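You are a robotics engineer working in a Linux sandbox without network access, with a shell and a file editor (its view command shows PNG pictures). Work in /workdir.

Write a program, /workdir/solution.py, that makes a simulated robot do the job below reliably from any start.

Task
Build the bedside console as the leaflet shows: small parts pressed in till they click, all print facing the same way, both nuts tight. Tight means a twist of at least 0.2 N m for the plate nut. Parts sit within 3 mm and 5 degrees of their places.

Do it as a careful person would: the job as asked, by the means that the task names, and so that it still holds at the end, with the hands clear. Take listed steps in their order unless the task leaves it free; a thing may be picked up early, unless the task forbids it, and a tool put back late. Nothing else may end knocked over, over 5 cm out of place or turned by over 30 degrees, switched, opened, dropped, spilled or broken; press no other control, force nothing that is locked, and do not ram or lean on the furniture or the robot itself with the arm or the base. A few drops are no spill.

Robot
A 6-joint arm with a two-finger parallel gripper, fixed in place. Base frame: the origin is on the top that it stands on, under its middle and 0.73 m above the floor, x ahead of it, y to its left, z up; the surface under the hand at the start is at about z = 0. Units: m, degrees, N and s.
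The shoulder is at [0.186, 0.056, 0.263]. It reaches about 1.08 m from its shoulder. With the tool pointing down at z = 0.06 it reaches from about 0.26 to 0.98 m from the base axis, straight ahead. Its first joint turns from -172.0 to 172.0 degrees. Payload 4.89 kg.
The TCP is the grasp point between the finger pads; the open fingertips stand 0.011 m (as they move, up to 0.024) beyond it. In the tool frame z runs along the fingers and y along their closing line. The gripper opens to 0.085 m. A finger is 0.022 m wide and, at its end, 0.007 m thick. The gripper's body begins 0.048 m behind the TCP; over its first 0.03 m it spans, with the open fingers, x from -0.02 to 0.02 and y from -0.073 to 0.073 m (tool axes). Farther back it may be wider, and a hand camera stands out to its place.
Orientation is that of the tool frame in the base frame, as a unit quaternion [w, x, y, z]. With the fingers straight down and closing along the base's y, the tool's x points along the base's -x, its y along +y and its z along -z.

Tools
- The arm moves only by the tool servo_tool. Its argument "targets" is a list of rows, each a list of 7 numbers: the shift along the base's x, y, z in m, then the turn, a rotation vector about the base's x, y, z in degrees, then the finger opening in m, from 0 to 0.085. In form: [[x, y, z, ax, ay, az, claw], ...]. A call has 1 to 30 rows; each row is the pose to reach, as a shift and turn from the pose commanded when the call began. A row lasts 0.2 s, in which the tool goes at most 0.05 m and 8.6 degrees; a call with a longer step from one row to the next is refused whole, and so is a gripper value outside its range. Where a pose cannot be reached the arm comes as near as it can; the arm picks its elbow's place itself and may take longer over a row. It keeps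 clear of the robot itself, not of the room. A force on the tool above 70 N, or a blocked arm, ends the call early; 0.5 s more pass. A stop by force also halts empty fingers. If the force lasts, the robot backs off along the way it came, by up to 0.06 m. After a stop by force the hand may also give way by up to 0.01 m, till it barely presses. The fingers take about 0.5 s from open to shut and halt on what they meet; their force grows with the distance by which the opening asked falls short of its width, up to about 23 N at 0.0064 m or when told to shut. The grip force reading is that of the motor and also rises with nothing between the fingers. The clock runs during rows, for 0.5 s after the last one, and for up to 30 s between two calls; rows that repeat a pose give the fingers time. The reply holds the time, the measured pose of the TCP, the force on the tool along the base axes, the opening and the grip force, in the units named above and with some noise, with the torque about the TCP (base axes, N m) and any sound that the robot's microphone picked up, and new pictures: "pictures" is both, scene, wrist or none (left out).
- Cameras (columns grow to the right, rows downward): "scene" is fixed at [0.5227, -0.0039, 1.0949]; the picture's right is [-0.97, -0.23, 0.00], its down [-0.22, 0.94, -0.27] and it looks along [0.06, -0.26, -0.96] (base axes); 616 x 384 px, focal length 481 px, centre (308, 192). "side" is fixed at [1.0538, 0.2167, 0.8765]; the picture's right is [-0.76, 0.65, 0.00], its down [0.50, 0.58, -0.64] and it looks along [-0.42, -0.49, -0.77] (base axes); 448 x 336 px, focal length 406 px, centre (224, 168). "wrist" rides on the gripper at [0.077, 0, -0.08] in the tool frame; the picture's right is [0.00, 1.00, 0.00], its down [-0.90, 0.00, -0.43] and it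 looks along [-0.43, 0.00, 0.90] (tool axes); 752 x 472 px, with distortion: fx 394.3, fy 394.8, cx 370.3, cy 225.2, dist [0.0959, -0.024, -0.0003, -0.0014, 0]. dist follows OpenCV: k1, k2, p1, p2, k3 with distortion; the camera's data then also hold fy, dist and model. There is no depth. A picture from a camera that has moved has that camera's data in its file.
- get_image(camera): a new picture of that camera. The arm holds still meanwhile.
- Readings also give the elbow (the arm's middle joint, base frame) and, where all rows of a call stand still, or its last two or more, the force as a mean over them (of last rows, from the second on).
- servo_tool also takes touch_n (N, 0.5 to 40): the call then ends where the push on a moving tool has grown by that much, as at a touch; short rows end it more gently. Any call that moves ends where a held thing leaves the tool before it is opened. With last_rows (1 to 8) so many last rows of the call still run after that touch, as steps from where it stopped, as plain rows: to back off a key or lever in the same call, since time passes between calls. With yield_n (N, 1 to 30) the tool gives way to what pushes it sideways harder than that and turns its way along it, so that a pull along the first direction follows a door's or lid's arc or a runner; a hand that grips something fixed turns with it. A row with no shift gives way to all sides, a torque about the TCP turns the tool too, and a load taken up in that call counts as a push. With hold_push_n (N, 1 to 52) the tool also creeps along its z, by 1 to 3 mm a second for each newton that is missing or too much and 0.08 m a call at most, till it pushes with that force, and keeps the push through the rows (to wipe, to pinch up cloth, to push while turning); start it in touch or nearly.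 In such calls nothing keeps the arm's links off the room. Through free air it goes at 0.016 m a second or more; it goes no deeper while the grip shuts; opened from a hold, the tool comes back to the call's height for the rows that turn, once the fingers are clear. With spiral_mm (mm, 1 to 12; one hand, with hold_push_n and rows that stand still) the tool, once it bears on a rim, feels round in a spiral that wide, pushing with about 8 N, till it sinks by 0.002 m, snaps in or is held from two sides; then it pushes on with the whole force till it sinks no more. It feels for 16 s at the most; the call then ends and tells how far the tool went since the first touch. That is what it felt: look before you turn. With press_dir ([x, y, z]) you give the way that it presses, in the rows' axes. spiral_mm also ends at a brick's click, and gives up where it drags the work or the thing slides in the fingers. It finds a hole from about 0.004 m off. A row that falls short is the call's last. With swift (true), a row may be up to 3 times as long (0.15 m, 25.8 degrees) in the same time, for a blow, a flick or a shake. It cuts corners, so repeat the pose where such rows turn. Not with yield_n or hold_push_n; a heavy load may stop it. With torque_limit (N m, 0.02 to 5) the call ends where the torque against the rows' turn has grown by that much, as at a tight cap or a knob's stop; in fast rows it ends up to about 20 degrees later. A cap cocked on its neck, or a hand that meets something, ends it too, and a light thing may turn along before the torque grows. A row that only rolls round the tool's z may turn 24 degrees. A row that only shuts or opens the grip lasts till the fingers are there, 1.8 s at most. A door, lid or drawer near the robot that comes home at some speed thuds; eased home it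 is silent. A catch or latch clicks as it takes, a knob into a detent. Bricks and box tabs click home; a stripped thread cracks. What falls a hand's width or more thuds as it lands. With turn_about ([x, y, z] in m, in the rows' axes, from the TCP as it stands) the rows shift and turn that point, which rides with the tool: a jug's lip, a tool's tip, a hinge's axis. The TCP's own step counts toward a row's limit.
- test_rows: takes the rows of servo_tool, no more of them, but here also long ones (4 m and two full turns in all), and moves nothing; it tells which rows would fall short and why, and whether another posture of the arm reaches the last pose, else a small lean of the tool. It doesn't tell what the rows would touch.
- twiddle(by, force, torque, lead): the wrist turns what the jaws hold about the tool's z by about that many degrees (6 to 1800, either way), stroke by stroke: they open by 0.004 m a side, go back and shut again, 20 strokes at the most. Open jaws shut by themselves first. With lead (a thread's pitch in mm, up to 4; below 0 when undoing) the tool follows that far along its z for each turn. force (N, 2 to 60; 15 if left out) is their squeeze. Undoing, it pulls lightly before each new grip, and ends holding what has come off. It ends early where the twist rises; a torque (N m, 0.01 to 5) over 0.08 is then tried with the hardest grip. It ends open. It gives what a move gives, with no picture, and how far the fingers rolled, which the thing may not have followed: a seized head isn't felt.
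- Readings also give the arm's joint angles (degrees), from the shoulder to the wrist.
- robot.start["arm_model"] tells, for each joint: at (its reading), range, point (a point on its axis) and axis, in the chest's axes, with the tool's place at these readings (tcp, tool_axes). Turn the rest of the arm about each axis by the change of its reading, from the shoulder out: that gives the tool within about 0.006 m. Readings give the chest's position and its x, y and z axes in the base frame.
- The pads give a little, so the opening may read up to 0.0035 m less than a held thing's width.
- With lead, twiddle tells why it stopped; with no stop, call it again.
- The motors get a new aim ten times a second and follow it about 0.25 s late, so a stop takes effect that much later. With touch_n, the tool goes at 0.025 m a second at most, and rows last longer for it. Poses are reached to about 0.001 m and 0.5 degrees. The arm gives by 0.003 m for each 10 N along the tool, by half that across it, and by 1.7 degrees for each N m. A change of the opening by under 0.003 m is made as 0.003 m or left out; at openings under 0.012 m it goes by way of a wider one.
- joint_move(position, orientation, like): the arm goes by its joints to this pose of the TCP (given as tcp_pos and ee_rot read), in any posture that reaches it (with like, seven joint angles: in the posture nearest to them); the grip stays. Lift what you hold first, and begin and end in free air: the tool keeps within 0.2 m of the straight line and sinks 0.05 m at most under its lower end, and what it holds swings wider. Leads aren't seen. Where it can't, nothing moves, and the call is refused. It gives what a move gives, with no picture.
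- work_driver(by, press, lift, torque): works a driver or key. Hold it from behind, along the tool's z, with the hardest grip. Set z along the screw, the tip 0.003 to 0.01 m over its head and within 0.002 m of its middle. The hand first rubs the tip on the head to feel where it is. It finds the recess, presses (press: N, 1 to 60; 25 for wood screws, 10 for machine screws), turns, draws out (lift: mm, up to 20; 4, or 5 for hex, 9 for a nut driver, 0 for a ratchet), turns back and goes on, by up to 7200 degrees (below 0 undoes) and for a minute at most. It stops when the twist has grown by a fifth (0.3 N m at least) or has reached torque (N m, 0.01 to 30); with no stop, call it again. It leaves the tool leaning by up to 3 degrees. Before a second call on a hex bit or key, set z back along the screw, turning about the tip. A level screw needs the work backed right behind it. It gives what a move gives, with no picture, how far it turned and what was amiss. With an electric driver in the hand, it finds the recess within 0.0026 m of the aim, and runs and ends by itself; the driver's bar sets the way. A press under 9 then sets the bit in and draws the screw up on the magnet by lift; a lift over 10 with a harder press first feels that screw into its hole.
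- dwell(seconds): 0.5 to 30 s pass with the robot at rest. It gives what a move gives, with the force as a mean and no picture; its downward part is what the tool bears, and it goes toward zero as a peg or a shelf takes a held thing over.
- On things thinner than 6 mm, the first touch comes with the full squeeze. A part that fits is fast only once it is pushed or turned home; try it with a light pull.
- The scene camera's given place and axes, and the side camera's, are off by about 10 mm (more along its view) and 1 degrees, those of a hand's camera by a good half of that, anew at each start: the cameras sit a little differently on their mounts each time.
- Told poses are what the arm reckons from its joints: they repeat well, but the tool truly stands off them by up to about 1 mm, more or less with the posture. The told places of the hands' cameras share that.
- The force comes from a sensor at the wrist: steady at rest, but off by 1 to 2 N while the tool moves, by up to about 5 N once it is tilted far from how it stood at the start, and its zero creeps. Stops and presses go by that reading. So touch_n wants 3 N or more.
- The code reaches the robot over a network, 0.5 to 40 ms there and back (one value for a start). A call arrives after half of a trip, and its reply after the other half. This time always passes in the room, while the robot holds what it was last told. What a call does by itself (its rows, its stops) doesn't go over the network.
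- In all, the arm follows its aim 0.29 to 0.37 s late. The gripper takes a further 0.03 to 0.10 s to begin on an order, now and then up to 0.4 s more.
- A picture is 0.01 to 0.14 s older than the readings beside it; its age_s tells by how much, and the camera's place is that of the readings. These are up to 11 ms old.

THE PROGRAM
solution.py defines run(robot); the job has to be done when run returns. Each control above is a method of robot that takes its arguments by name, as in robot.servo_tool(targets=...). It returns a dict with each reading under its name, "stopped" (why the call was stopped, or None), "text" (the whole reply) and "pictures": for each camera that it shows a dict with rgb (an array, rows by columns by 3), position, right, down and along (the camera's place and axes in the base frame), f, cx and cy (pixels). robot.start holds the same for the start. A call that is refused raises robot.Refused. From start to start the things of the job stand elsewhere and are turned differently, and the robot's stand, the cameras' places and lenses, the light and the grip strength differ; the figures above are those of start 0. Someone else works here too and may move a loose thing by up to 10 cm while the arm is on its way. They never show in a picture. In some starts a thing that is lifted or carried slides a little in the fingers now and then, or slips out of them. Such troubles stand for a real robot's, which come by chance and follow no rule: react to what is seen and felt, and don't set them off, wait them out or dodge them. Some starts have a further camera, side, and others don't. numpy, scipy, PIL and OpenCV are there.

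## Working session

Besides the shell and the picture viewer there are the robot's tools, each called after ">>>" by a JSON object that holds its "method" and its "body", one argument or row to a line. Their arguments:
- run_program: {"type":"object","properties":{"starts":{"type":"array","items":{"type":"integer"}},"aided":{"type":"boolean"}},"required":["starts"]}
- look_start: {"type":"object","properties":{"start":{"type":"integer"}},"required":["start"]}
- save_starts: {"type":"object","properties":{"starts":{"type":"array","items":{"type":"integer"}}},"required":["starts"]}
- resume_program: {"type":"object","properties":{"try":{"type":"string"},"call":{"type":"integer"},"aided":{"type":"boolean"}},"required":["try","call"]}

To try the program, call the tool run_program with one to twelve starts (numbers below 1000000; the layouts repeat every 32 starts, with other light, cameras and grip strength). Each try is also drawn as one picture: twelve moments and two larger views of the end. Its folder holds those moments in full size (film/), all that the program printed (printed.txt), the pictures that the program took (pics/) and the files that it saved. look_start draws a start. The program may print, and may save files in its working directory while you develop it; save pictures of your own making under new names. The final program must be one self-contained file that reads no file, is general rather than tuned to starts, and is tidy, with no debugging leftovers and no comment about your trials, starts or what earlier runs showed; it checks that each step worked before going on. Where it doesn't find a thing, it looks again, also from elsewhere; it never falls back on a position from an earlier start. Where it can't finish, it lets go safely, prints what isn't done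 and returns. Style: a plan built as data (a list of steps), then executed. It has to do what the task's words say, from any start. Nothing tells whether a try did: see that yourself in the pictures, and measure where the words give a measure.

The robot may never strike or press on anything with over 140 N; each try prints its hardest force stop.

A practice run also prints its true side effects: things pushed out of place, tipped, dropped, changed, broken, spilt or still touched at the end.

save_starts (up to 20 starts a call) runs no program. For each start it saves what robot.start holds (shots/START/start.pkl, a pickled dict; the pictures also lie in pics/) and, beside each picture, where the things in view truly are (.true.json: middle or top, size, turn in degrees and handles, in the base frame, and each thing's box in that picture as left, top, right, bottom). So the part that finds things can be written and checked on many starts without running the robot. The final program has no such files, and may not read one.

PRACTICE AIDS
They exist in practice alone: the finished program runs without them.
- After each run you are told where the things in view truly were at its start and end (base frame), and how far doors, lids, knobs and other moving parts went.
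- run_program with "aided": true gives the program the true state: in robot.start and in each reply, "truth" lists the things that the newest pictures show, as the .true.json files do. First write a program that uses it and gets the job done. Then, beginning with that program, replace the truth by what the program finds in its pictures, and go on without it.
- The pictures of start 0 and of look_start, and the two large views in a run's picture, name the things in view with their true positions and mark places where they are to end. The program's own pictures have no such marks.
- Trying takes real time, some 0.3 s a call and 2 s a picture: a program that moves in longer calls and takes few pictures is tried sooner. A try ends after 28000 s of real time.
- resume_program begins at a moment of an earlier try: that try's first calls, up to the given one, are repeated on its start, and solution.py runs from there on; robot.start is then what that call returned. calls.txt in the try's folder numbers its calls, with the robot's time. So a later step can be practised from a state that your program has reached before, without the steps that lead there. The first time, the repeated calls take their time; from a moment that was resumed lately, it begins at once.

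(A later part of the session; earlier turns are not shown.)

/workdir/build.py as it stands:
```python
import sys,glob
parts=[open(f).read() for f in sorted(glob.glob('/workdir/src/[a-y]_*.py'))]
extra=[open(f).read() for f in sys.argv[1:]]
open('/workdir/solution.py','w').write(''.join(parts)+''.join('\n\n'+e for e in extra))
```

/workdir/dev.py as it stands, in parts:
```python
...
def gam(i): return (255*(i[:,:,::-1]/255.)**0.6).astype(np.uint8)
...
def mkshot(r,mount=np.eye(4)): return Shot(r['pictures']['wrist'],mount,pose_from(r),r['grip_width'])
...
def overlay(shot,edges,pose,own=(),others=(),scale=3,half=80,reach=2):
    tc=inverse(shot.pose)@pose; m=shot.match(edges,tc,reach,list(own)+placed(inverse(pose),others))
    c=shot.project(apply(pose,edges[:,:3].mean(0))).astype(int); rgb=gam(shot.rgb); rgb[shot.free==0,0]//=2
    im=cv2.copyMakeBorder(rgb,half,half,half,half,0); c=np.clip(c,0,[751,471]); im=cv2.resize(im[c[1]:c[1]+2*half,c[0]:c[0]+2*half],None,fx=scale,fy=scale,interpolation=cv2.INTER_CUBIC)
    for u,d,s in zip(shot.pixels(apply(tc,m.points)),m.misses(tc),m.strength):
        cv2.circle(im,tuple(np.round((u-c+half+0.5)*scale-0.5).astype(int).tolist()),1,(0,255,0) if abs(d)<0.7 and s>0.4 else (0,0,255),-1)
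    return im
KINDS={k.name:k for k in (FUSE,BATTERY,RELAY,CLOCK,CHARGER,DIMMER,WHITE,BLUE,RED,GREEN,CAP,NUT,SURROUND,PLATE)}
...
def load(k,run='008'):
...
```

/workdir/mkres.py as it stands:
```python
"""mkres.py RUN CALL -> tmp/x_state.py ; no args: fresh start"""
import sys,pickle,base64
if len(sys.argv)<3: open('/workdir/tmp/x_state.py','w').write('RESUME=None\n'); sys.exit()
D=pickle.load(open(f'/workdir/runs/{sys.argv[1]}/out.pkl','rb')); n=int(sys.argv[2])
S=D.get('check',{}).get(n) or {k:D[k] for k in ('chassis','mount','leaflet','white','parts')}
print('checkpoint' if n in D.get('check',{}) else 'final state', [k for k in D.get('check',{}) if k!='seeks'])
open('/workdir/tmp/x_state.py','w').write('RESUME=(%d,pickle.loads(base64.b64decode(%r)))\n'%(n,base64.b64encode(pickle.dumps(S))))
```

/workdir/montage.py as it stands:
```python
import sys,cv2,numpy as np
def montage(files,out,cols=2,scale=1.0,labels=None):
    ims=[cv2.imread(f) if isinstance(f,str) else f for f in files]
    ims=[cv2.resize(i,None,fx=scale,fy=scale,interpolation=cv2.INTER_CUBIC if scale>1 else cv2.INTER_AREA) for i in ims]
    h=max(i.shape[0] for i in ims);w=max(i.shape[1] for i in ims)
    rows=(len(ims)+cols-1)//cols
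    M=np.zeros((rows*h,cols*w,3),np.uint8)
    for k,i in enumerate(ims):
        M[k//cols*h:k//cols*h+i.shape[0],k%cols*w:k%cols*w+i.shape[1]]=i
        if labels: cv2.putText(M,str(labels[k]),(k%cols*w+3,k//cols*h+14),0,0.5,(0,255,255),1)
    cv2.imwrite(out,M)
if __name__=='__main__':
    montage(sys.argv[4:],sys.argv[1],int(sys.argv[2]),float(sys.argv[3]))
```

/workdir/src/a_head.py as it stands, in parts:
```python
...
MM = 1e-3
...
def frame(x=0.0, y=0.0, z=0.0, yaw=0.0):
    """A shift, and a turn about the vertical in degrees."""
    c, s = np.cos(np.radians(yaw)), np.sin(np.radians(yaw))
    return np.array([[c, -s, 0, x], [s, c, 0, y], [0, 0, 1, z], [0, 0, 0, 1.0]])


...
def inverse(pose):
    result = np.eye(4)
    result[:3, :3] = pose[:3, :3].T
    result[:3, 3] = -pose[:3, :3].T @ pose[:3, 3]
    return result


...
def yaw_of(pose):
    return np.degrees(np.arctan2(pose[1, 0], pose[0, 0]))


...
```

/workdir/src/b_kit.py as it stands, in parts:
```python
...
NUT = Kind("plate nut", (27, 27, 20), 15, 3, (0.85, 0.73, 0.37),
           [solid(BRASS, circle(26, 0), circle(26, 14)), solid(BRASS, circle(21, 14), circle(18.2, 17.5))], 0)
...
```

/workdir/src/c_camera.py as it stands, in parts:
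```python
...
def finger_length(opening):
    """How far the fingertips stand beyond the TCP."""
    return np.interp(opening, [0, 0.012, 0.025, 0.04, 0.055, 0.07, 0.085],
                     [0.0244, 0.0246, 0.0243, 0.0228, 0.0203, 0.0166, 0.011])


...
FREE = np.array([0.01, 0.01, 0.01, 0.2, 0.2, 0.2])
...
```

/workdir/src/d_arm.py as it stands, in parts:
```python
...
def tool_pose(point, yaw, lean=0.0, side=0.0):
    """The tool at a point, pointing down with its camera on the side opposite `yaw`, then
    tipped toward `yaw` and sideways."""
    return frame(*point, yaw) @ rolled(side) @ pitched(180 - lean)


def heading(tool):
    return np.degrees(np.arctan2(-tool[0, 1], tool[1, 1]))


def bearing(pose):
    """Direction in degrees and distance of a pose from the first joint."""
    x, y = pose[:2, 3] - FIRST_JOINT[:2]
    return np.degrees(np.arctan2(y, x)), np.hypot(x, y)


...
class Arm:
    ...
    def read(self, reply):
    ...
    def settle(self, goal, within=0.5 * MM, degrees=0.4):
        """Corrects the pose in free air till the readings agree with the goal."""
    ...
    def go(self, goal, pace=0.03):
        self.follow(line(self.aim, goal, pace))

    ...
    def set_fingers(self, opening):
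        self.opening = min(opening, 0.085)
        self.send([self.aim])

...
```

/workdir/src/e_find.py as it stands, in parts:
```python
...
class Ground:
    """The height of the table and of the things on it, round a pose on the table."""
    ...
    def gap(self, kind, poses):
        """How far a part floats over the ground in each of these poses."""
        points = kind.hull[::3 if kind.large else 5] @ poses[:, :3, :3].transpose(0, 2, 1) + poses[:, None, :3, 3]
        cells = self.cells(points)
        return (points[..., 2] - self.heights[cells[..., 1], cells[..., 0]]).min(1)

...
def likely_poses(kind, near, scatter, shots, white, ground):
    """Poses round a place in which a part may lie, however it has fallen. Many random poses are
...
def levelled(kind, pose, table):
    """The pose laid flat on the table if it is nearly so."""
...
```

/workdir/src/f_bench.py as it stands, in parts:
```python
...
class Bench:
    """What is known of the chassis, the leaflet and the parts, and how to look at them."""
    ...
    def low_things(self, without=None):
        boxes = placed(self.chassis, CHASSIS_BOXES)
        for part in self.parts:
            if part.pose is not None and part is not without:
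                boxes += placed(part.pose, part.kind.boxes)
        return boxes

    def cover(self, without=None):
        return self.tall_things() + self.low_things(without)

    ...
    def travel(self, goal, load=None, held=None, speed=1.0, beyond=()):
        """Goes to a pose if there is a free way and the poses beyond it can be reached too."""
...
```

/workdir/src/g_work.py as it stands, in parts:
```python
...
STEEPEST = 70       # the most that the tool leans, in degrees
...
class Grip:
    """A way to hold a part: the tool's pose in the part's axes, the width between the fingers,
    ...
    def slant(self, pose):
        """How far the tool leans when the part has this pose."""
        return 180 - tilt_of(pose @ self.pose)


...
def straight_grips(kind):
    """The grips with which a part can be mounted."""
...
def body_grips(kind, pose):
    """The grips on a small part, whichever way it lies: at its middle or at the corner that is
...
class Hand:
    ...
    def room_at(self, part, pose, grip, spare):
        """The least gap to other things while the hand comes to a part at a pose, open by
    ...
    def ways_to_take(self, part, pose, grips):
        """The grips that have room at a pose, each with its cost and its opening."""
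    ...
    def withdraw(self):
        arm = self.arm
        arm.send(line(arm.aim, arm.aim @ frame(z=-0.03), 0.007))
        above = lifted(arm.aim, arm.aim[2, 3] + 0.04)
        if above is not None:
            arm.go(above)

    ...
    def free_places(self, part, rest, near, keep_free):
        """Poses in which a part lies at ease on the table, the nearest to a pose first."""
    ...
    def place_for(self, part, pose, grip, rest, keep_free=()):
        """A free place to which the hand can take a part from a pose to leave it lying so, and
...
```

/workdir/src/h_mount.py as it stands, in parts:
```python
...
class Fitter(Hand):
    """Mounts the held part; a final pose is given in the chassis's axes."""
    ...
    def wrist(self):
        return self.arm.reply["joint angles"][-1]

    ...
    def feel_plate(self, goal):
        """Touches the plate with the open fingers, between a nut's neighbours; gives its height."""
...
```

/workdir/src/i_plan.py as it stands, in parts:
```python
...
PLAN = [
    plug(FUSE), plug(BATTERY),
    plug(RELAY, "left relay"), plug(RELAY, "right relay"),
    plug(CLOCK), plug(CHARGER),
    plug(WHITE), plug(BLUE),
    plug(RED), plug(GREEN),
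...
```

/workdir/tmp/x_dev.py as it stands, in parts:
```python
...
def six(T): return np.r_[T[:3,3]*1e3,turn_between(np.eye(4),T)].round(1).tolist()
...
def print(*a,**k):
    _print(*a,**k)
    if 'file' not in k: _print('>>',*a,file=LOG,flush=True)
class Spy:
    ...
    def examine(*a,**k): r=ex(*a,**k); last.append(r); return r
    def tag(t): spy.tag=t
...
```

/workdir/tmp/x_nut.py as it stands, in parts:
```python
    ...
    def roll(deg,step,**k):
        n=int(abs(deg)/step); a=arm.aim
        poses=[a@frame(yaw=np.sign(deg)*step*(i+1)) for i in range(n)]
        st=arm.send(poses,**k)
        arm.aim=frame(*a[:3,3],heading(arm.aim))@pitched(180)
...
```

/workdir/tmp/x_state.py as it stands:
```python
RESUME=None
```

```bash
cd /workdir && for k in 22 27 12 2; do grep "grip N" runs/027_start$k/log.txt | tail -2 | cut -c1-120; grep -h "level\|tightened" runs/027_start$k/log.txt | tr '\n' ' '; echo; done; for k in 19 21 26 10 17 8; do grep "grip N" runs/026_start$k/log.txt | tail -1 | awk '{printf "%s ", $NF}'; grep -h "level\|tightened" runs/026_start$k/log.txt | tr '\n' ' '; echo; done; ls runs/027_start27 | head; python3 - <<'E'
exec(open('/workdir/dev.py').read())
D=pickle.load(open('runs/027_start27/out.pkl','rb'))
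print([(r['n'],len(r.get('truth',[]))) for r in D['out'] if 480<r['n']<620])
ims=[]
for r in D['out']:
    if r['n'] in range(1150,1163) or r['n'] in range(1120,1128):
        im=cv2.imdecode(r['pictures']['wrist']['rgb'],1); ims.append(gam(im)[100:400,220:520]); print(r['n'],end=' ')
cv2.imwrite('tmp/m1.png',np.hstack(ims[:4]))
E
```

```text
  grasp #1362 True slant 0 w 0.027 0.0269 grip N 22.7
  grasp #1396 True slant 0 w 0.027 0.0269 grip N 22.7
  level 0.2   tightened 0.24   level 0.3   tightened 0.24 
  grasp #2434 True slant 9 w 0.027 0.0268 grip N 37.9
  grasp #2449 True slant 0 w 0.027 0.0268 grip N 37.3
  level 0.9   tightened 0.23 
  grasp #1151 True slant 0 w 0.027 0.0267 grip N 28.1
  grasp #1186 True slant 0 w 0.027 0.0261 grip N 27.4
  level 0.7   tightened 0.31   level 0.7   tightened 0.33 
  grasp #2774 True slant 0 w 0.027 0.027 grip N 32.8
  grasp #2809 True slant 0 w 0.027 0.027 grip N 32.8
  level 0.0   tightened 0.39 
27.9   level 0.5   tightened 0.26   level 0.8   tightened 0.38 
26.6   level -0.8   tightened 0.37   level -0.8   tightened 0.34 
22.8   level 0.3   tightened 0.31   level 0.3   tightened 0.31 
36.6   level 0.6   tightened 0.42   level 0.8   tightened 0.3 
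35.0   level -0.3   tightened 0.36   level -0.3   tightened 0.37 
35.8   level -0.5   tightened 0.33   level -0.4   tightened 0.37 
calls.txt
film
film.png
log.txt
out.pkl
pics
printed.txt
solution.py
[(482, 16), (486, 16), (489, 16), (492, 16), (496, 16), (501, 16), (515, 16), (518, 16), (522, 16), (525, 16), (528, 16), (532, 16), (537, 16), (551, 0), (554, 0), (558, 0), (561, 0), (564, 0), (568, 0), (572, 0), (576, 0), (590, 0), (593, 0), (597, 0), (600, 0), (603, 0), (606, 0), (610, 0)]
1120 1123 1127 1152 1155 1158 1162 
```

View /workdir/tmp/m1.png

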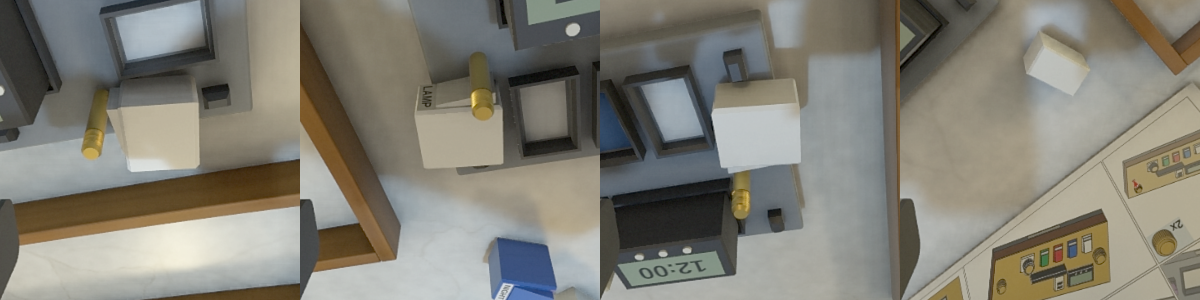

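```bash
cd /workdir && cat src/e_find.py
```

```text
# ---------------------------------------------------------------- finding the leaflet

LEAFLET_SLOPE = twist([0, 0, 0, np.radians(64), 0, 0])


def spot_leaflet(shots, chassis):
    """Likeness and pose of the middle of the foot of the leaflet behind the chassis."""
    pattern = np.full((100, 380, 3), (190, 180, 160), np.uint8)
    pattern[13:84, 210:362] = (150, 115, 45)
    for x, y, width, depth in WINDOWS:
        cv2.fillConvexPoly(pattern, (oblong(width, depth, 0, x, y)[:, :2] / 2
                                     + (286, 48)).astype(np.int32), (130, 130, 130))
    cv2.fillConvexPoly(pattern, np.array([(63, 50), (82, 93), (191, 64), (178, 12)]), (125, 95, 40))
    pattern = tints(cv2.GaussianBlur(pattern, (0, 0), 2)[::4, ::4])
    best = (-1.0, None)
    for behind in np.arange(0.12, 0.36, 0.005):
        plane = chassis @ frame(y=behind) @ LEAFLET_SLOPE @ frame(y=0.048)
        views = [shot.plan(plane, (0.5, 0.048), 0.004) for shot in shots
                 if apply(inverse(plane), shot.eye)[2] > 0.1]
        if not views:
            continue
        count = sum(covered.astype(np.float32) for _, covered in views)[..., None]
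        total = sum(tints(image) * covered[..., None] for image, covered in views)
        mean = (total + 0.1 * total.sum((0, 1)) / max(count.sum(), 1)) / (count + 0.1)
        likeness = cv2.matchTemplate(mean.astype(np.float32), pattern, cv2.TM_CCOEFF_NORMED)[0]
        if likeness.max() > best[0]:
            best = likeness.max(), chassis @ frame(likeness.argmax() * 0.004 - 0.33, behind)
    return best


# ---------------------------------------------------------------- finding the parts

def colour_likeness(tint, colour, white):
    """Near 1 where tints are those of a colour, whether lit, in the shade or washed out."""
    seen, expected = tint - tints(white), tints(white * colour) - tints(white)
    hue = expected[..., :2]
    share = np.clip((seen[..., :2] * hue).sum(-1) / ((hue * hue).sum(-1) + 1e-3), 0.65, 1.1)
    red, blue = (seen[..., k] - share * hue[..., k] for k in (0, 1))
    return np.exp(-0.5 * (((red - blue) / 0.65) ** 2 + ((red + blue) / 0.35) ** 2
                          + ((seen[..., 2] - expected[..., 2]) / 0.3) ** 2))


def slopes(image):
    """A picture's slopes along its rows and columns, and as vectors of twice their angle."""
    root = np.sqrt(image.astype(np.float32))
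    gx, gy = (cv2.Sobel(root, -1, k, 1 - k, scale=0.25) for k in (1, 0))
    return gx, gy, (gx * gx - gy * gy).sum(2), 2 * (gx * gy).sum(2)


class TopView:
    """Many shots laid on one level plane: mean tints, and edges as doubled-angle vectors."""

    def __init__(self, shots, plane, half, pitch, cover):
        self.plane, self.pitch = plane, pitch
        total = weights = 0
        for shot in shots:
            image, covered = shot.plan(plane, half, pitch)
            rows, columns = covered.shape
            v, u = np.mgrid[0:rows:8, 0:columns:8]
            points = self.place(u.ravel(), v.ravel(), covered.shape)
            weight = (~hidden(points, shot.eye, cover)) / (
                0.05 + np.linalg.norm(points - shot.eye, axis=1)) ** 4
            weight = cv2.resize(weight.reshape(u.shape).astype(np.float32), (columns, rows))
            weight *= cv2.erode(covered.astype(np.uint8), np.ones((3, 3), np.uint8))
            _, _, cos, sin = slopes(image)
            norm = np.hypot(cos, sin) + 0.5 ** 2
            total = total + np.dstack([tints(image), cos / norm, sin / norm]) * weight[..., None]
            weights = weights + weight
        mean = total / (weights[..., None] + 1e-3)
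        self.tint, self.edge = mean[..., :3], (mean[..., 3].copy(), mean[..., 4].copy())

    def place(self, u, v, shape):
        return apply(self.plane, np.c_[u - shape[1] // 2, v - shape[0] // 2, 0 * u] * self.pitch)

    def candidates(self, kind, white, taken):
        """The likeliest poses of a part whose top lies in the plane, off the boxes taken."""
        x, y, z = kind.edges[:, PLACE].T / MM
        outer = (np.abs(x) > kind.size[0] / 2 - 1.1) | (np.abs(y) > kind.size[1] / 2 - 1.1)
        outline = kind.edges[(np.abs(z - kind.top) < 1.2) & (np.abs(kind.edges[:, ALONG] @ UP) < 0.5)
                             & (outer | (kind.symmetry < 360) | kind.large)]
        step = np.degrees(4 * self.pitch / (np.hypot(*kind.size[:2]) * MM))
        colour = colour_likeness(self.tint, kind.colour, white).astype(np.float32)
        reach = int(np.linalg.norm(outline[:, :2], axis=1).max() / self.pitch) + 3

        def summed(image, points, values):
            kernel = np.zeros((2 * reach + 1, 2 * reach + 1), np.float32)
            u, v = (points[:, :2] / self.pitch + reach).round().astype(int).T
            np.add.at(kernel, (v, u), values / len(points))
            return cv2.filter2D(image, -1, cv2.GaussianBlur(kernel, (0, 0), 0.6),
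                                borderType=cv2.BORDER_CONSTANT)

        best, best_turn = np.zeros_like(colour), np.zeros_like(colour)
        for turn in np.arange(0, 360 if kind is PLATE else min(kind.symmetry, 180) or 1, step):
            points = apply(frame(yaw=turn), outline[:, PLACE])
            angles = 2 * (np.arctan2(outline[:, 4], outline[:, 3]) + np.radians(turn))
            score = -(summed(self.edge[0], points, np.cos(angles))
                      + summed(self.edge[1], points, np.sin(angles)))
            score *= summed(colour, apply(frame(yaw=turn), top_points(kind)), 1.0)
            best_turn[score > best] = turn
            best = np.maximum(best, score)
        poses = []
        while len(poses) < 6 and best.max() > 0.08:
            v, u = np.unravel_index(best.argmax(), best.shape)
            x, y, z = self.place(u, v, best.shape)[0]
            pose = frame(x, y, z, yaw_of(self.plane) + best_turn[v, u])
            if not overlaps(kind, pose, taken):
                poses.append(pose)
            cv2.circle(best, (int(u), int(v)), 6, 0, -1)
        return poses


def top_points(kind):
    """Points on a part's top face."""
    if kind.large:
        return kind.skin[:, PLACE]
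    u, v = np.mgrid[-0.25:0.26:0.1, -0.25:0.26:0.1]
    return np.c_[u.ravel() * kind.size[0], v.ravel() * kind.size[1], np.full(u.size, kind.top)] * MM


def overlaps(kind, pose, boxes):
    """Whether an upright part would stand on or in any of the boxes."""
    points = apply(pose, top_points(kind)) * [1, 1, 0] + 1.5 * MM * UP
    return clearance(np.c_[points, np.full(len(points), 2 * MM)], boxes) < 0


def best_views(shots, points, cover, count=4):
    """The shots that show these points best."""
    merits = [shot.sees(points, cover).mean() ** 2 / np.linalg.norm(points.mean(0) - shot.eye)
              for shot in shots]
    return [shots[k] for k in np.argsort(merits)[::-1][:count] if merits[k] > 0.3 * max(merits)]


def print_contrast(kind, pose, shots):
    """How much more print there is at a part's label than where it would be after a half turn,
    as the logarithm of the ratio; None if no shot shows both places."""
    x, y, width, depth, axis = kind.label
    energies = []
    for shot in shots:
        views = [shot.plan(pose @ frame(yaw=turn) @ frame(x * MM, y * MM, kind.top * MM),
                           (width * MM / 2, depth * MM / 2), 0.5 * MM) for turn in (0, 180)]
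        if unit(apply(inverse(pose), shot.eye))[2] > 0.5 and all(covered.all() for _, covered in views):
            energies.append([np.mean(np.diff(np.log(image.mean(2) + 12), axis=1 - axis) ** 2) + 1e-5
                             for image, _ in views])
    return np.subtract(*np.log(np.sum(energies, axis=0))) if energies else None


def colour_match(kind, pose, shots, white, cover):
    """How well the colours that the shots show on a part agree with those of its kind."""
    places, normals = apply(pose, kind.skin[:, PLACE]), kind.skin[:, NORMAL] @ pose[:3, :3].T
    total, weights = 0.0, 1e-3
    for shot in shots:
        weight = np.maximum((unit(shot.eye - places) * normals).sum(1), 0) * shot.sees(places, cover)
        seen = tints(shot.rgb[shot.cells(shot.project(places))])
        total += weight @ colour_likeness(seen, kind.skin[:, COLOUR], white)
        weights += weight.sum()
    return total / weights


@dataclass
class Sighting:
    """A pose that a part may have. The merit tells how well shape, colour and print fit there,
    and the weight how much evidence there is for it."""
    kind: Kind
    pose: np.ndarray
    merit: float = 0.0
    weight: float = 0.0


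def examine(kind, guess, shots, white, cover, spread=IN_PLANE):
    """Fits a part near a guess."""
    views = best_views(shots, apply(guess, kind.skin[:, PLACE]), cover)
    if not views:
        return Sighting(kind, guess)
    pose, merit, count = fit(kind.edges, guess, views, kind.boxes if kind.large else (), cover, spread)
    merit *= np.sqrt(colour_match(kind, pose, views, white, cover))
    contrast = print_contrast(kind, pose, views) if kind.label else None
    if contrast is not None:
        merit *= 1 + 0.15 * np.tanh(contrast - 0.5)
    return Sighting(kind, pose, merit, (merit - 0.25) * count / len(views))


def sightings(kinds, shots, middle, half, white, cover, taken):
    """Where parts of these kinds may stand upright on the table, the likeliest first."""
    found, views = [], {}
    for kind in kinds:
        pitch = 3 * MM if kind.large else 1.5 * MM
        level = min((3, 16, 23, 34), key=lambda z: abs(z - kind.top)) * MM
        if (level, pitch) not in views:
            views[level, pitch] = TopView(shots, raised(middle, level), half, pitch, cover)
        found += [examine(kind, raised(pose, -level) @ frame(yaw=turn), shots, white, cover + taken)
                  for pose in views[level, pitch].candidates(kind, white, taken)
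                  for turn in ((0, 180) if kind.symmetry == 360 else (0,))]
    return sorted(found, key=lambda sighting: -sighting.merit)


# ---------------------------------------------------------------- finding a part that has fallen

class Clues:
    """A shot made ready for rating many poses of one kind of part at once."""

    def __init__(self, shot, kind, white):
        self.shot, smooth = shot, cv2.GaussianBlur(shot.rgb.astype(np.float32), (0, 0), 0.8)
        gx, gy, cos, sin = slopes(smooth)
        ridges = cv2.Canny(*((100 * g).astype(np.int16) for g in (gx, gy)), 14, 28, L2gradient=True) > 0
        angles = np.arctan2(sin, cos)
        self.gaps = np.array([
            cv2.distanceTransform(np.uint8(~ridges | (np.cos(angles - k * np.pi / 4) > -0.7)), cv2.DIST_L2, 3)
            for k in range(8)])
        colours, self.which = np.unique(kind.skin[:, COLOUR], axis=0, return_inverse=True)
        self.colours = np.array([colour_likeness(tints(smooth), colour, white) for colour in colours])
        self.edges, self.skin = kind.edges.astype(np.float32), kind.skin.astype(np.float32)

    def rate(self, poses, slack, samples):
        """For each pose, the share of its edges that lie within about `slack` metres of one in
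        the picture, and the share of its skin that has the right colour."""
        shot, to_camera = self.shot, (inverse(self.shot.pose) @ poses).astype(np.float32)
        turn, shift = to_camera[:, :3, :3].transpose(0, 2, 1), to_camera[:, None, :3, 3]
        eye = -(shift @ to_camera[:, :3, :3])[:, 0]

        def facing(rows, normal):
            return eye @ rows[:, normal].T > (rows[:, normal] * rows[:, PLACE]).sum(1)

        def share(values, visible, cells):
            return (np.where(shot.free[cells], values, 0.3) * visible).sum(1) / (visible.sum(1) + 1)

        edges = self.edges[np.linspace(0, len(self.edges) - 1, samples).astype(int)]
        places, along = edges[:, PLACE] @ turn + shift, edges[:, ALONG] @ turn
        du, dv = (along[..., k] * places[..., 2] - places[..., k] * along[..., 2] for k in (0, 1))
        cells = shot.cells(shot.pixels(places))
        gaps = self.gaps[((np.arctan2(dv, du) * (8 / np.pi) + 16.5).astype(int) % 8, *cells)]
        a, b = facing(edges, FACE_A), facing(edges, FACE_B)
        shape = share(1 / (1 + (gaps * places[..., 2] / (slack * shot.lens[0, 0])) ** 2),
                      np.where(edges[:, OUTLINE] > 0, a ^ b, a | b), cells)
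        rows = np.linspace(0, len(self.skin) - 1, min(samples // 2, len(self.skin))).astype(int)
        cells = shot.cells(shot.pixels(self.skin[rows, PLACE] @ turn + shift))
        return shape, share(self.colours[(self.which.ravel()[rows], *cells)],
                            facing(self.skin[rows], NORMAL), cells)


class Ground:
    """The height of the table and of the things on it, round a pose on the table."""
    PITCH, CELLS = 2 * MM, 500

    def __init__(self, middle, boxes):
        self.corner, self.table = middle[:2, 3] - self.PITCH * self.CELLS / 2, middle[2, 3]
        self.heights = np.full((self.CELLS, self.CELLS), self.table, np.float32)
        corners = np.array(list(itertools.product((-1, 1), repeat=3)))
        for points in sorted((apply(pose, half * corners) for pose, half in boxes),
                             key=lambda points: points[:, 2].max()):
            cv2.fillConvexPoly(self.heights, cv2.convexHull(self.cells(points)), points[:, 2].max())

    def cells(self, points):
        return np.clip((points[..., :2] - self.corner) / self.PITCH, 0, self.CELLS - 1).astype(np.int32)

    def gap(self, kind, poses):
        """How far a part floats over the ground in each of these poses."""
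        points = kind.hull[::3 if kind.large else 5] @ poses[:, :3, :3].transpose(0, 2, 1) + poses[:, None, :3, 3]
        cells = self.cells(points)
        return (points[..., 2] - self.heights[cells[..., 1], cells[..., 0]]).min(1)

    def bears(self, kind, pose):
        """Whether a part can lie so: not in the air, and not inside another thing."""
        centre = apply(pose, kind.centre)
        column, row = self.cells(centre)
        return self.gap(kind, pose[None])[0] < 0.006 and (kind.large or centre[2] > self.heights[row, column] - 0.007)


def likely_poses(kind, near, scatter, shots, white, ground):
    """Poses round a place in which a part may lie, however it has fallen. Many random poses are
    let down on the ground, and the best of them are improved in ever smaller steps."""
    random = np.random.default_rng(len(shots))
    clues = [Clues(shot, kind, white) for shot in shots]
    quarter_turns = Rotation.create_group("O").as_matrix()

    def rate(poses, slack, samples):
        ratings = []
        for batch in np.array_split(poses, len(poses) // 2000 + 1):
            shape, colour = np.mean([clue.rate(batch, slack, samples) for clue in clues], axis=0)
            gap = ground.gap(kind, batch)
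            ratings.append(shape * colour - 20 * np.maximum(np.abs(gap + 0.003) - 0.006, 0))
        return np.concatenate(ratings)

    def shaken(poses, count, shift, turns):
        """So many copies of each pose, shifted at random and turned about the part's centre."""
        poses = np.repeat(poses, count, axis=0)
        centres = poses[:, :3, :3] @ kind.centre + poses[:, :3, 3] + random.normal(0, shift, (len(poses), 3))
        poses[:, :3, :3] = turns(poses[:, :3, :3])
        poses[:, :3, 3] = centres - poses[:, :3, :3] @ kind.centre
        return poses

    def tipped(spread):
        return lambda axes: Rotation.from_rotvec(random.normal(0, spread, (len(axes), 3))).as_matrix() @ axes

    def tumbled(axes):
        flat = tipped((0, 0, 4))(quarter_turns[random.integers(24, size=len(axes))])
        return np.where(random.random((len(axes), 1, 1)) < 0.5, flat, tipped(2)(flat))

    def let_down(poses):
        poses[:, 2, 3] -= np.concatenate([ground.gap(kind, batch) for batch in np.array_split(poses, 50)])
        return poses

    def best_of(poses, count, slack, samples, keep):
        """The best of each run of `count` poses, and of these the `keep` best."""
        ratings = rate(poses, slack, samples).reshape(-1, count)
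        best = np.arange(len(ratings)) * count + ratings.argmax(1)
        return poses[best[np.argsort(-ratings.max(1))[:keep]]]

    def improved(poses, schedule):
        for step, keep in schedule:
            trials = shaken(poses, 30, step, tipped(step / np.abs(kind.hull - kind.centre).max()))
            trials[::30] = poses
            poses = best_of(trials, 30, max(0.7 * step, 0.8 * MM), 120, keep)
        return poses

    def distinct(poses, count):
        chosen = []
        for pose in poses:
            if all(not alike(kind, pose, other) for other in chosen):
                chosen.append(pose)
        return np.array(chosen[:count])

    turns = tipped((0.12, 0.08, 0.25)) if kind.large else tumbled
    poses = best_of(let_down(shaken(near[None], int(1.3e6 * scatter), scatter, turns)), 1, 4 * MM, 48, 400)
    if not kind.large:
        poses = best_of(let_down(shaken(poses, 150, 4 * MM, tumbled)), 150, 3 * MM, 48, 300)
    poses = improved(poses, [(4 * MM, 200), (3 * MM, 150), (3 * MM, 100), (2 * MM, 80), (2 * MM, 60),
                             (1.2 * MM, 60), (1.2 * MM, 60), (0.7 * MM, 60)])
    if not kind.large:
        poses = shaken(distinct(poses, 3), 24, 0, lambda axes: axes @ np.resize(quarter_turns, axes.shape))
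        poses = improved(poses, [(2 * MM, 72), (1.2 * MM, 60), (1.2 * MM, 50), (0.7 * MM, 50)])
    return distinct(poses, 12)


def alike(kind, a, b):
    """Whether two poses of a part look much the same."""
    off = inverse(a) @ b
    spin = abs(wrap(yaw_of(off) * 360 / kind.symmetry)) * kind.symmetry / 360 if kind.symmetry else 0
    return (np.linalg.norm(apply(off, kind.centre) - kind.centre) < 5 * MM
            and max(tilt_of(off), spin) < (3 if kind.large else 15))


def levelled(kind, pose, table):
    """The pose laid flat on the table if it is nearly so."""
    for rest in kind.rests():
        off = pose @ inverse(rest)
        flat = frame(*apply(pose, kind.centre)[:2], table, yaw_of(off)) @ rest
        if np.abs(apply(flat, kind.hull) - apply(pose, kind.hull)).max() < 2.5 * MM:
            return flat
    return pose
```

```bash
cd /workdir && cat > tmp/t40.py <<'E'
exec(open('/workdir/dev.py').read())
class FakeArm:
    width=0.085
    def can_reach(s,p): return True
def bench_of(S):
    b=Bench(FakeArm(),[s.kind for s in PLAN]); b.chassis,b.mount,b.leaflet,b.white=S['chassis'],S['mount'],S['leaflet'],S['white']
    for p,(_,pose,m,ls) in zip(b.parts,S['parts']): p.pose,p.mounted,p.last_seen=pose,m,ls
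    return b
_D={}
def run_of(run):
    if run not in _D: _D.clear(); _D[run]=pickle.load(open(f'/workdir/runs/{run}/out.pkl','rb'))
    return _D[run]
def shots_of(run,tag,mount):
    out=[]
    for r in run_of(run)['out']:
        if r['tag']==tag:
            q=dict(r); q['pictures']={k:dict(p,rgb=cv2.imdecode(p['rgb'],1)) for k,p in r['pictures'].items()}; s=mkshot(q,mount); s.n=r['n']; s.truth=r.get('truth',[]); out.append(s)
    return out
def seek_of(run,n):
    D=run_of(run); tag=max((t for t in D['check']['seeks'] if int(t.split('seek')[1])<n),key=lambda t:int(t.split('seek')[1]))
    near,S=D['check']['seeks'][tag]; b=bench_of(S); return b,KINDS[tag.split(' seek')[0]],near,shots_of(run,tag,b.mount)
def upaxis(pose): u=pose[2,:3]; k=np.abs(u).argmax(); return '+-'[int(u[k]<0)]+'xyz'[k]+'%d'%np.degrees(np.arccos(abs(u[k])))
if __name__=='__main__':
  ims=[]
  for n in (1127,1162):
    b,kind,near,shots=seek_of('027_start27',n); close=shots[3:]; ground=Ground(frame(*near[:2,3],b.chassis[2,3]),b.low_things()); cover=b.cover()
    wide=[examine(kind,g,shots[:3],b.white,cover,FREE) for g in likely_poses(kind,near,0.045,shots[:3],b.white,ground)]; best=max(wide,key=lambda s:s.weight)
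    F=[examine(kind,g,close,b.white,cover,FREE) for g in likely_poses(kind,best.pose,0.01,close,b.white,ground)]; F.sort(key=lambda s:-s.weight)
    print(n,[(upaxis(s.pose),round(yaw_of(s.pose)),round(s.merit,2),round(s.weight),round(ground.gap(kind,s.pose[None])[0]*1e3,1)) for s in F])
    ims.append(np.hstack([overlay(s,kind.edges,F[0].pose,scale=2,half=70) for s in close]))
  cv2.imwrite('tmp/m1.png',np.vstack(ims))
E
python3 tmp/t40.py
```

```text
1127 [('+x1', -57, np.float64(0.64), 52, np.float64(-0.0)), ('+x0', -66, np.float64(0.61), 47, np.float64(0.3)), ('-x1', 119, np.float64(0.47), 30, np.float64(-0.0)), ('-x0', -8, np.float64(0.48), 29, np.float64(0.3)), ('-x5', 90, np.float64(0.41), 22, np.float64(-0.8)), ('+z20', 129, np.float64(0.39), 21, np.float64(-5.6)), ('+x3', -139, np.float64(0.39), 19, np.float64(-0.5)), ('+y8', 34, np.float64(0.38), 17, np.float64(-9.1)), ('-z19', 130, np.float64(0.39), 16, np.float64(-6.7)), ('-y10', -56, np.float64(0.33), 10, np.float64(-5.4)), ('+z21', -52, np.float64(0.3), 7, np.float64(-5.1)), ('+x9', -157, np.float64(0.3), 7, np.float64(-1.5))]
1162 [('+z8', 62, np.float64(0.59), 53, np.float64(0.6)), ('-z8', -118, np.float64(0.59), 48, np.float64(0.4)), ('-z8', 62, np.float64(0.59), 48, np.float64(-4.8)), ('+z8', -118, np.float64(0.49), 38, np.float64(0.5)), ('+y9', -118, np.float64(0.41), 26, np.float64(-2.7)), ('+x22', -96, np.float64(0.36), 18, np.float64(3.0)), ('+y7', 60, np.float64(0.34), 15, np.float64(-2.4)), ('-x25', 104, np.float64(0.34), 15, np.float64(1.9)), ('-y7', -119, np.float64(0.33), 13, np.float64(-1.8)), ('-y14', 59, np.float64(0.31), 9, np.float64(-0.9)), ('-x23', 85, np.float64(0.29), 6, np.float64(3.1)), ('+x24', -77, np.float64(0.29), 6, np.float64(0.7))]
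```

View /workdir/tmp/m1.png

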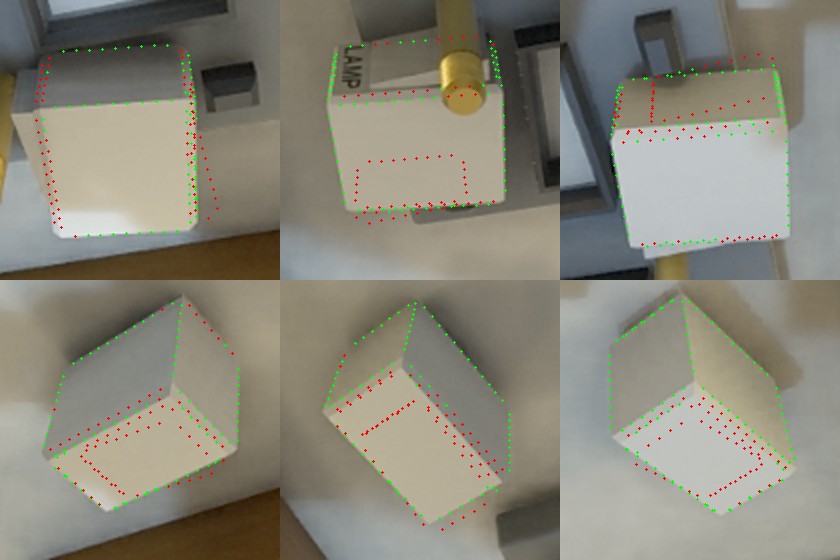

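```bash
cd /workdir && cat > tmp/t41.py <<'E'
__name__='x'
exec(open('/workdir/tmp/t40.py').read())
def found(run,n):
    b,kind,near,shots=seek_of(run,n); close=shots[3:] or shots; ground=Ground(frame(*near[:2,3],b.chassis[2,3]),b.low_things()); cover=b.cover()
    wide=[examine(kind,g,shots[:3],b.white,cover,FREE) for g in likely_poses(kind,near,0.045,shots[:3],b.white,ground)]; best=max(wide,key=lambda s:s.weight)
    F=[examine(kind,g,close,b.white,cover,FREE) for g in likely_poses(kind,best.pose,0.01,close,b.white,ground)]; F.sort(key=lambda s:-s.weight)
    p=next(p for p in b.parts if p.kind is kind and p.pose is None); p.pose=levelled(kind,F[0].pose,ground.table); return b,p
import os
if not os.path.exists('tmp/stuck.pkl'):
    out=[]
    for run,n in (('027_start2',290),('027_start2',1466),('027_start27',284),('027_start27',2137),('027_start2',2475)):
        b,p=found(run,n); out.append((run,n,dict(chassis=b.chassis,mount=b.mount,leaflet=b.leaflet,white=b.white,parts=[(q.kind.name,q.pose,q.mounted,q.last_seen) for q in b.parts]),b.parts.index(p)))
    pickle.dump(out,open('tmp/stuck.pkl','wb'))
for run,n,S,i in pickle.load(open('tmp/stuck.pkl','rb')):
    b=bench_of(S); p=b.parts[i]; w=Fitter(b.arm,b); kind=p.kind
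    ways=w.ways_to_take(p,p.pose,body_grips(kind,p.pose)); rest=np.eye(4)
    able=sorted((way for way in ways if way[1].slant(rest) < STEEPEST),key=lambda way: way[0] + way[1].slant(rest) / 40)
    print(run,n,kind.name,upaxis(p.pose),six(inverse(b.chassis)@p.pose)[:3],'r',round(bearing(p.pose)[1],2),'ways',len(ways),'able',len(able))
    for c,g,o in able[:5]:
        pl=list(itertools.islice(w.free_places(p,rest,p.pose,()),150)); rooms=[w.room_at(p,q,g,0.01) for q in pl]
        print('    ',round(c,2),round(g.slant(p.pose)),round(g.slant(rest)),g.cost,round(g.width,3),len(pl),round(max(rooms)*1e3,1),w.place_for(p,p.pose,g,rest) is not None)
E
python3 tmp/t41.py
```

```text
027_start2 290 block battery +x0 [-153.55  112.68   23.  ] r 0.77 ways 639 able 42
     0.68 27 63 0.0 0.026 150 -37.1 False
     1.08 27 63 0.4 0.026 150 -34.8 False
     1.28 27 63 0.6 0.026 150 -35.4 False
     1.68 27 64 1.0 0.029 150 -36.6 False
     1.68 27 64 1.0 0.029 150 -36.6 False
027_start2 1466 blue switch -x0 [-24.24 104.22  11.  ] r 0.66 ways 522 able 22
     1.08 27 63 0.4 0.036 150 -27.4 False
     1.11 27 63 0.0 0.036 150 -29.7 False
     1.28 27 63 0.6 0.036 150 -20.2 False
     1.88 27 63 1.2 0.036 150 -17.9 False
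     1.92 27 64 1.0 0.044 150 -29.2 False
027_start27 284 block battery +x0 [-322.23 -183.4    23.  ] r 0.78 ways 778 able 8
     2.68 27 65 2.0 0.031 150 -10.5 False
     2.68 27 65 2.0 0.031 150 -36.0 False
     3.08 27 65 2.4 0.031 150 -8.4 False
     3.08 27 65 2.4 0.031 150 -33.9 False
     3.28 27 65 2.6 0.031 150 -10.5 False
027_start27 2137 plate nut +x30 [  6.24 121.82  13.82] r 0.58 ways 98 able 0
027_start2 2475 plate nut +z0 [  8.03 127.29   0.  ] r 0.64 ways 442 able 442
     0.4 0 0 0.4 0.027 150 8.7 True
     0.4 0 0 0.4 0.027 150 8.7 True
     0.4 0 0 0.4 0.027 150 8.7 True
     0.4 0 0 0.4 0.027 150 8.7 True
     0.4 0 0 0.4 0.027 150 8.7 True
```

```bash
cd /workdir && cp tmp/x_e.py tmp/x_drops.py && cat > tmp/x_e.py <<'E'
def setup(spy,arm,bench,w):
    for k in (15,14):
        goal=bench.chassis@PLAN[k].seat; w.grip=Grip(straight_grips(NUT)[0].pose,0.0268)
        arm.set_fingers(0.036)
        assert bench.travel(tool_pose((*goal[:2,3],0.12),bearing(goal)[0]))
        level=w.feel_plate(goal); head=heading(arm.pose)
        for depth,turn in ((9.4,0),(10.2,0),(8.4,0),(7.2,0),(9.4,7),(7.2,7)):
            arm.set_fingers(0.036)
            z=level+depth*MM+finger_length(0.0268)
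            arm.go(tool_pose((*goal[:2,3],level+0.037),heading(arm.pose)),0.01)
            arm.go(tool_pose((*goal[:2,3],level+0.037),head+turn),0.01)
            arm.go(tool_pose((*goal[:2,3],z),head+turn),0.01); arm.settle(tool_pose((*goal[:2,3],z),head+turn))
            zero=arm.torque[2]; arm.set_fingers(0); T=[]; W=[]
            for _ in range(12):
                w.roll(arm.aim@frame(yaw=5),5,7); T.append(round((arm.torque[2]-zero)*100)); W.append(arm.width)
            print(k,depth,turn,'wrist',round(w.wrist()),T,min(W),max(W),arm.force)
        arm.set_fingers(0.036); w.withdraw()
E
python3 mkres.py 027_start22 1466 | cut -c1-40 && python3 build.py tmp/x_dev.py tmp/x_state.py tmp/x_e.py
```

```text
final state [84, 98, 134, 147, 183, 225,
```

>>> {"method": "resume_program", "body": {
  "try": "027_start22",
  "call": 1466,
  "aided": true
}}

```text
start 22: the program ran to its end; ended at 3017 s after 261 calls; force stops 1, the hardest at 70 N; side effects: none; picture: runs/028_start22/film.png
truly, at the start (base frame, m): teak surround middle [0.811, -0.301, 0.013], turned -88.0 degrees; face plate middle [0.267, -0.264, 0.012], turned -90.0 degrees; block battery middle [0.878, -0.077, 0.009], turned 131.0 degrees; relay middle [0.446, -0.398, 0.012], turned -9.0 degrees; relay middle [0.391, -0.138, 0.012], turned -102.0 degrees; fuse middle [0.699, 0.011, 0.012], turned -70.0 degrees; clock module middle [0.657, -0.434, 0.018], turned 95.0 degrees; charging module middle [0.555, -0.397, 0.018], turned -43.0 degrees; dimmer module middle [0.459, -0.166, 0.022], turned -46.0 degrees; white switch middle [0.688, -0.134, 0.019], turned 22.0 degrees; blue switch middle [0.921, -0.257, 0.019], turned 108.0 degrees; red switch middle [0.441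, -0.079, 0.019], turned 38.0 degrees; green switch middle [0.589, -0.086, 0.019], turned 17.0 degrees; dimmer cap middle [0.548, -0.145, 0.009], turned 5.0 degrees; plate nut middle [0.245, -0.462, 0.01], turned -46.0 degrees; plate nut middle [0.131, -0.369, 0.01], turned -125.0 degrees
truly, at the end (base frame, m): teak surround middle [0.549, -0.279, 0.029], turned 180.0 degrees; face plate middle [0.548, -0.278, 0.054], turned 179.0 degrees; block battery middle [0.536, -0.314, 0.025], turned -180.0 degrees; relay middle [0.463, -0.313, 0.028], turned 0.0 degrees; relay middle [0.492, -0.314, 0.028], turned 0.0 degrees; fuse middle [0.449, -0.245, 0.027], turned 180.0 degrees; clock module middle [0.631, -0.314, 0.034], turned 180.0 degrees; charging module middle [0.58, -0.314, 0.034], turned -180.0 degrees; dimmer module middle [0.495, -0.246, 0.038], turned -90.0 degrees; white switch middle [0.65, -0.247, 0.035], turned -180.0 degrees; blue switch middle [0.614, -0.246, 0.035], turned 180.0 degrees; red switch middle [0.578, -0.246, 0.035], turned 180.0 degrees; green switch middle [0.542, -0.246, 0.035], turned 180.0 degrees; dimmer cap middle [0.495, -0.246, 0.059], turned 5.0 degrees; plate nut middle [0.675, -0.28, 0.055], turned 170.0 degrees; plate nut middle [0.421, -0.278, 0.055], turned -19.0 degrees
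15 9.4 0 wrist -90 [21, 26, 20, 16, 11, 4, 16, 31, 18, 12, 12, 2] 0.0261 0.0269 [-1.3  0.6 -0.9]
15 10.2 0 wrist -90 [11, 18, 16, 16, 14, 16, 3, 3, 3, 2, 2, 2] 0.0 0.0183 [ 0.3 -1.  -1.4]
15 8.4 0 wrist -90 [18, 28, 25, 16, 12, 10, 14, 33, 25, 18, 14, 8] 0.0261 0.0269 [-3.8  3.3 -0.1]
15 7.2 0 wrist -90 [8, 30, 21, 19, 15, 10, 11, 28, 25, 19, 12, 9] 0.0261 0.0269 [-3.   2.5 -0.3]
15 9.4 7 wrist -97 [12, 3, 23, 28, 23, 19, 12, 2, 20, 29, 24, 9] 0.0261 0.0269 [-4.6  2.8 -0.6]
15 7.2 7 wrist -97 [12, 4, 18, 34, 23, 18, 12, 8, 15, 32, 23, 15] 0.0261 0.0269 [-3.8  1.7 -0.5]
14 9.4 0 wrist -72 [21, 16, 10, 16, 28, 33, 22, 17, 15, 9, 14, 32] 0.0261 0.0269 [ 0.8  0.4 -0.9]
14 10.2 0 wrist -71 [24, 17, 11, 6, 9, 27, 22, 19, 13, 8, 9, 28] 0.0261 0.0269 [ 0.9 -0.1 -0.9]
14 8.4 0 wrist -71 [26, 23, 17, 9, 2, 28, 28, 21, 17, 10, 4, 20] 0.0261 0.0269 [ 0.6 -0.5 -1.4]
14 7.2 0 wrist -71 [28, 23, 17, 14, 1, 24, 28, 16, 17, 10, 3, 23] 0.0261 0.0269 [ 1.3  0.2 -0.9]
14 9.4 7 wrist -78 [10, 33, 22, 16, 12, 9, 12, 31, 25, 17, 16, 9] 0.0261 0.0269 [ 1.4  0.  -0.7]
14 7.2 7 wrist -78 [9, 29, 26, 19, 13, 8, 8, 23, 25, 20, 16, 9] 0.0265 0.0269 [ 1.5  0.3 -0.6]
DONE
calls 1727 3016.9 240
```

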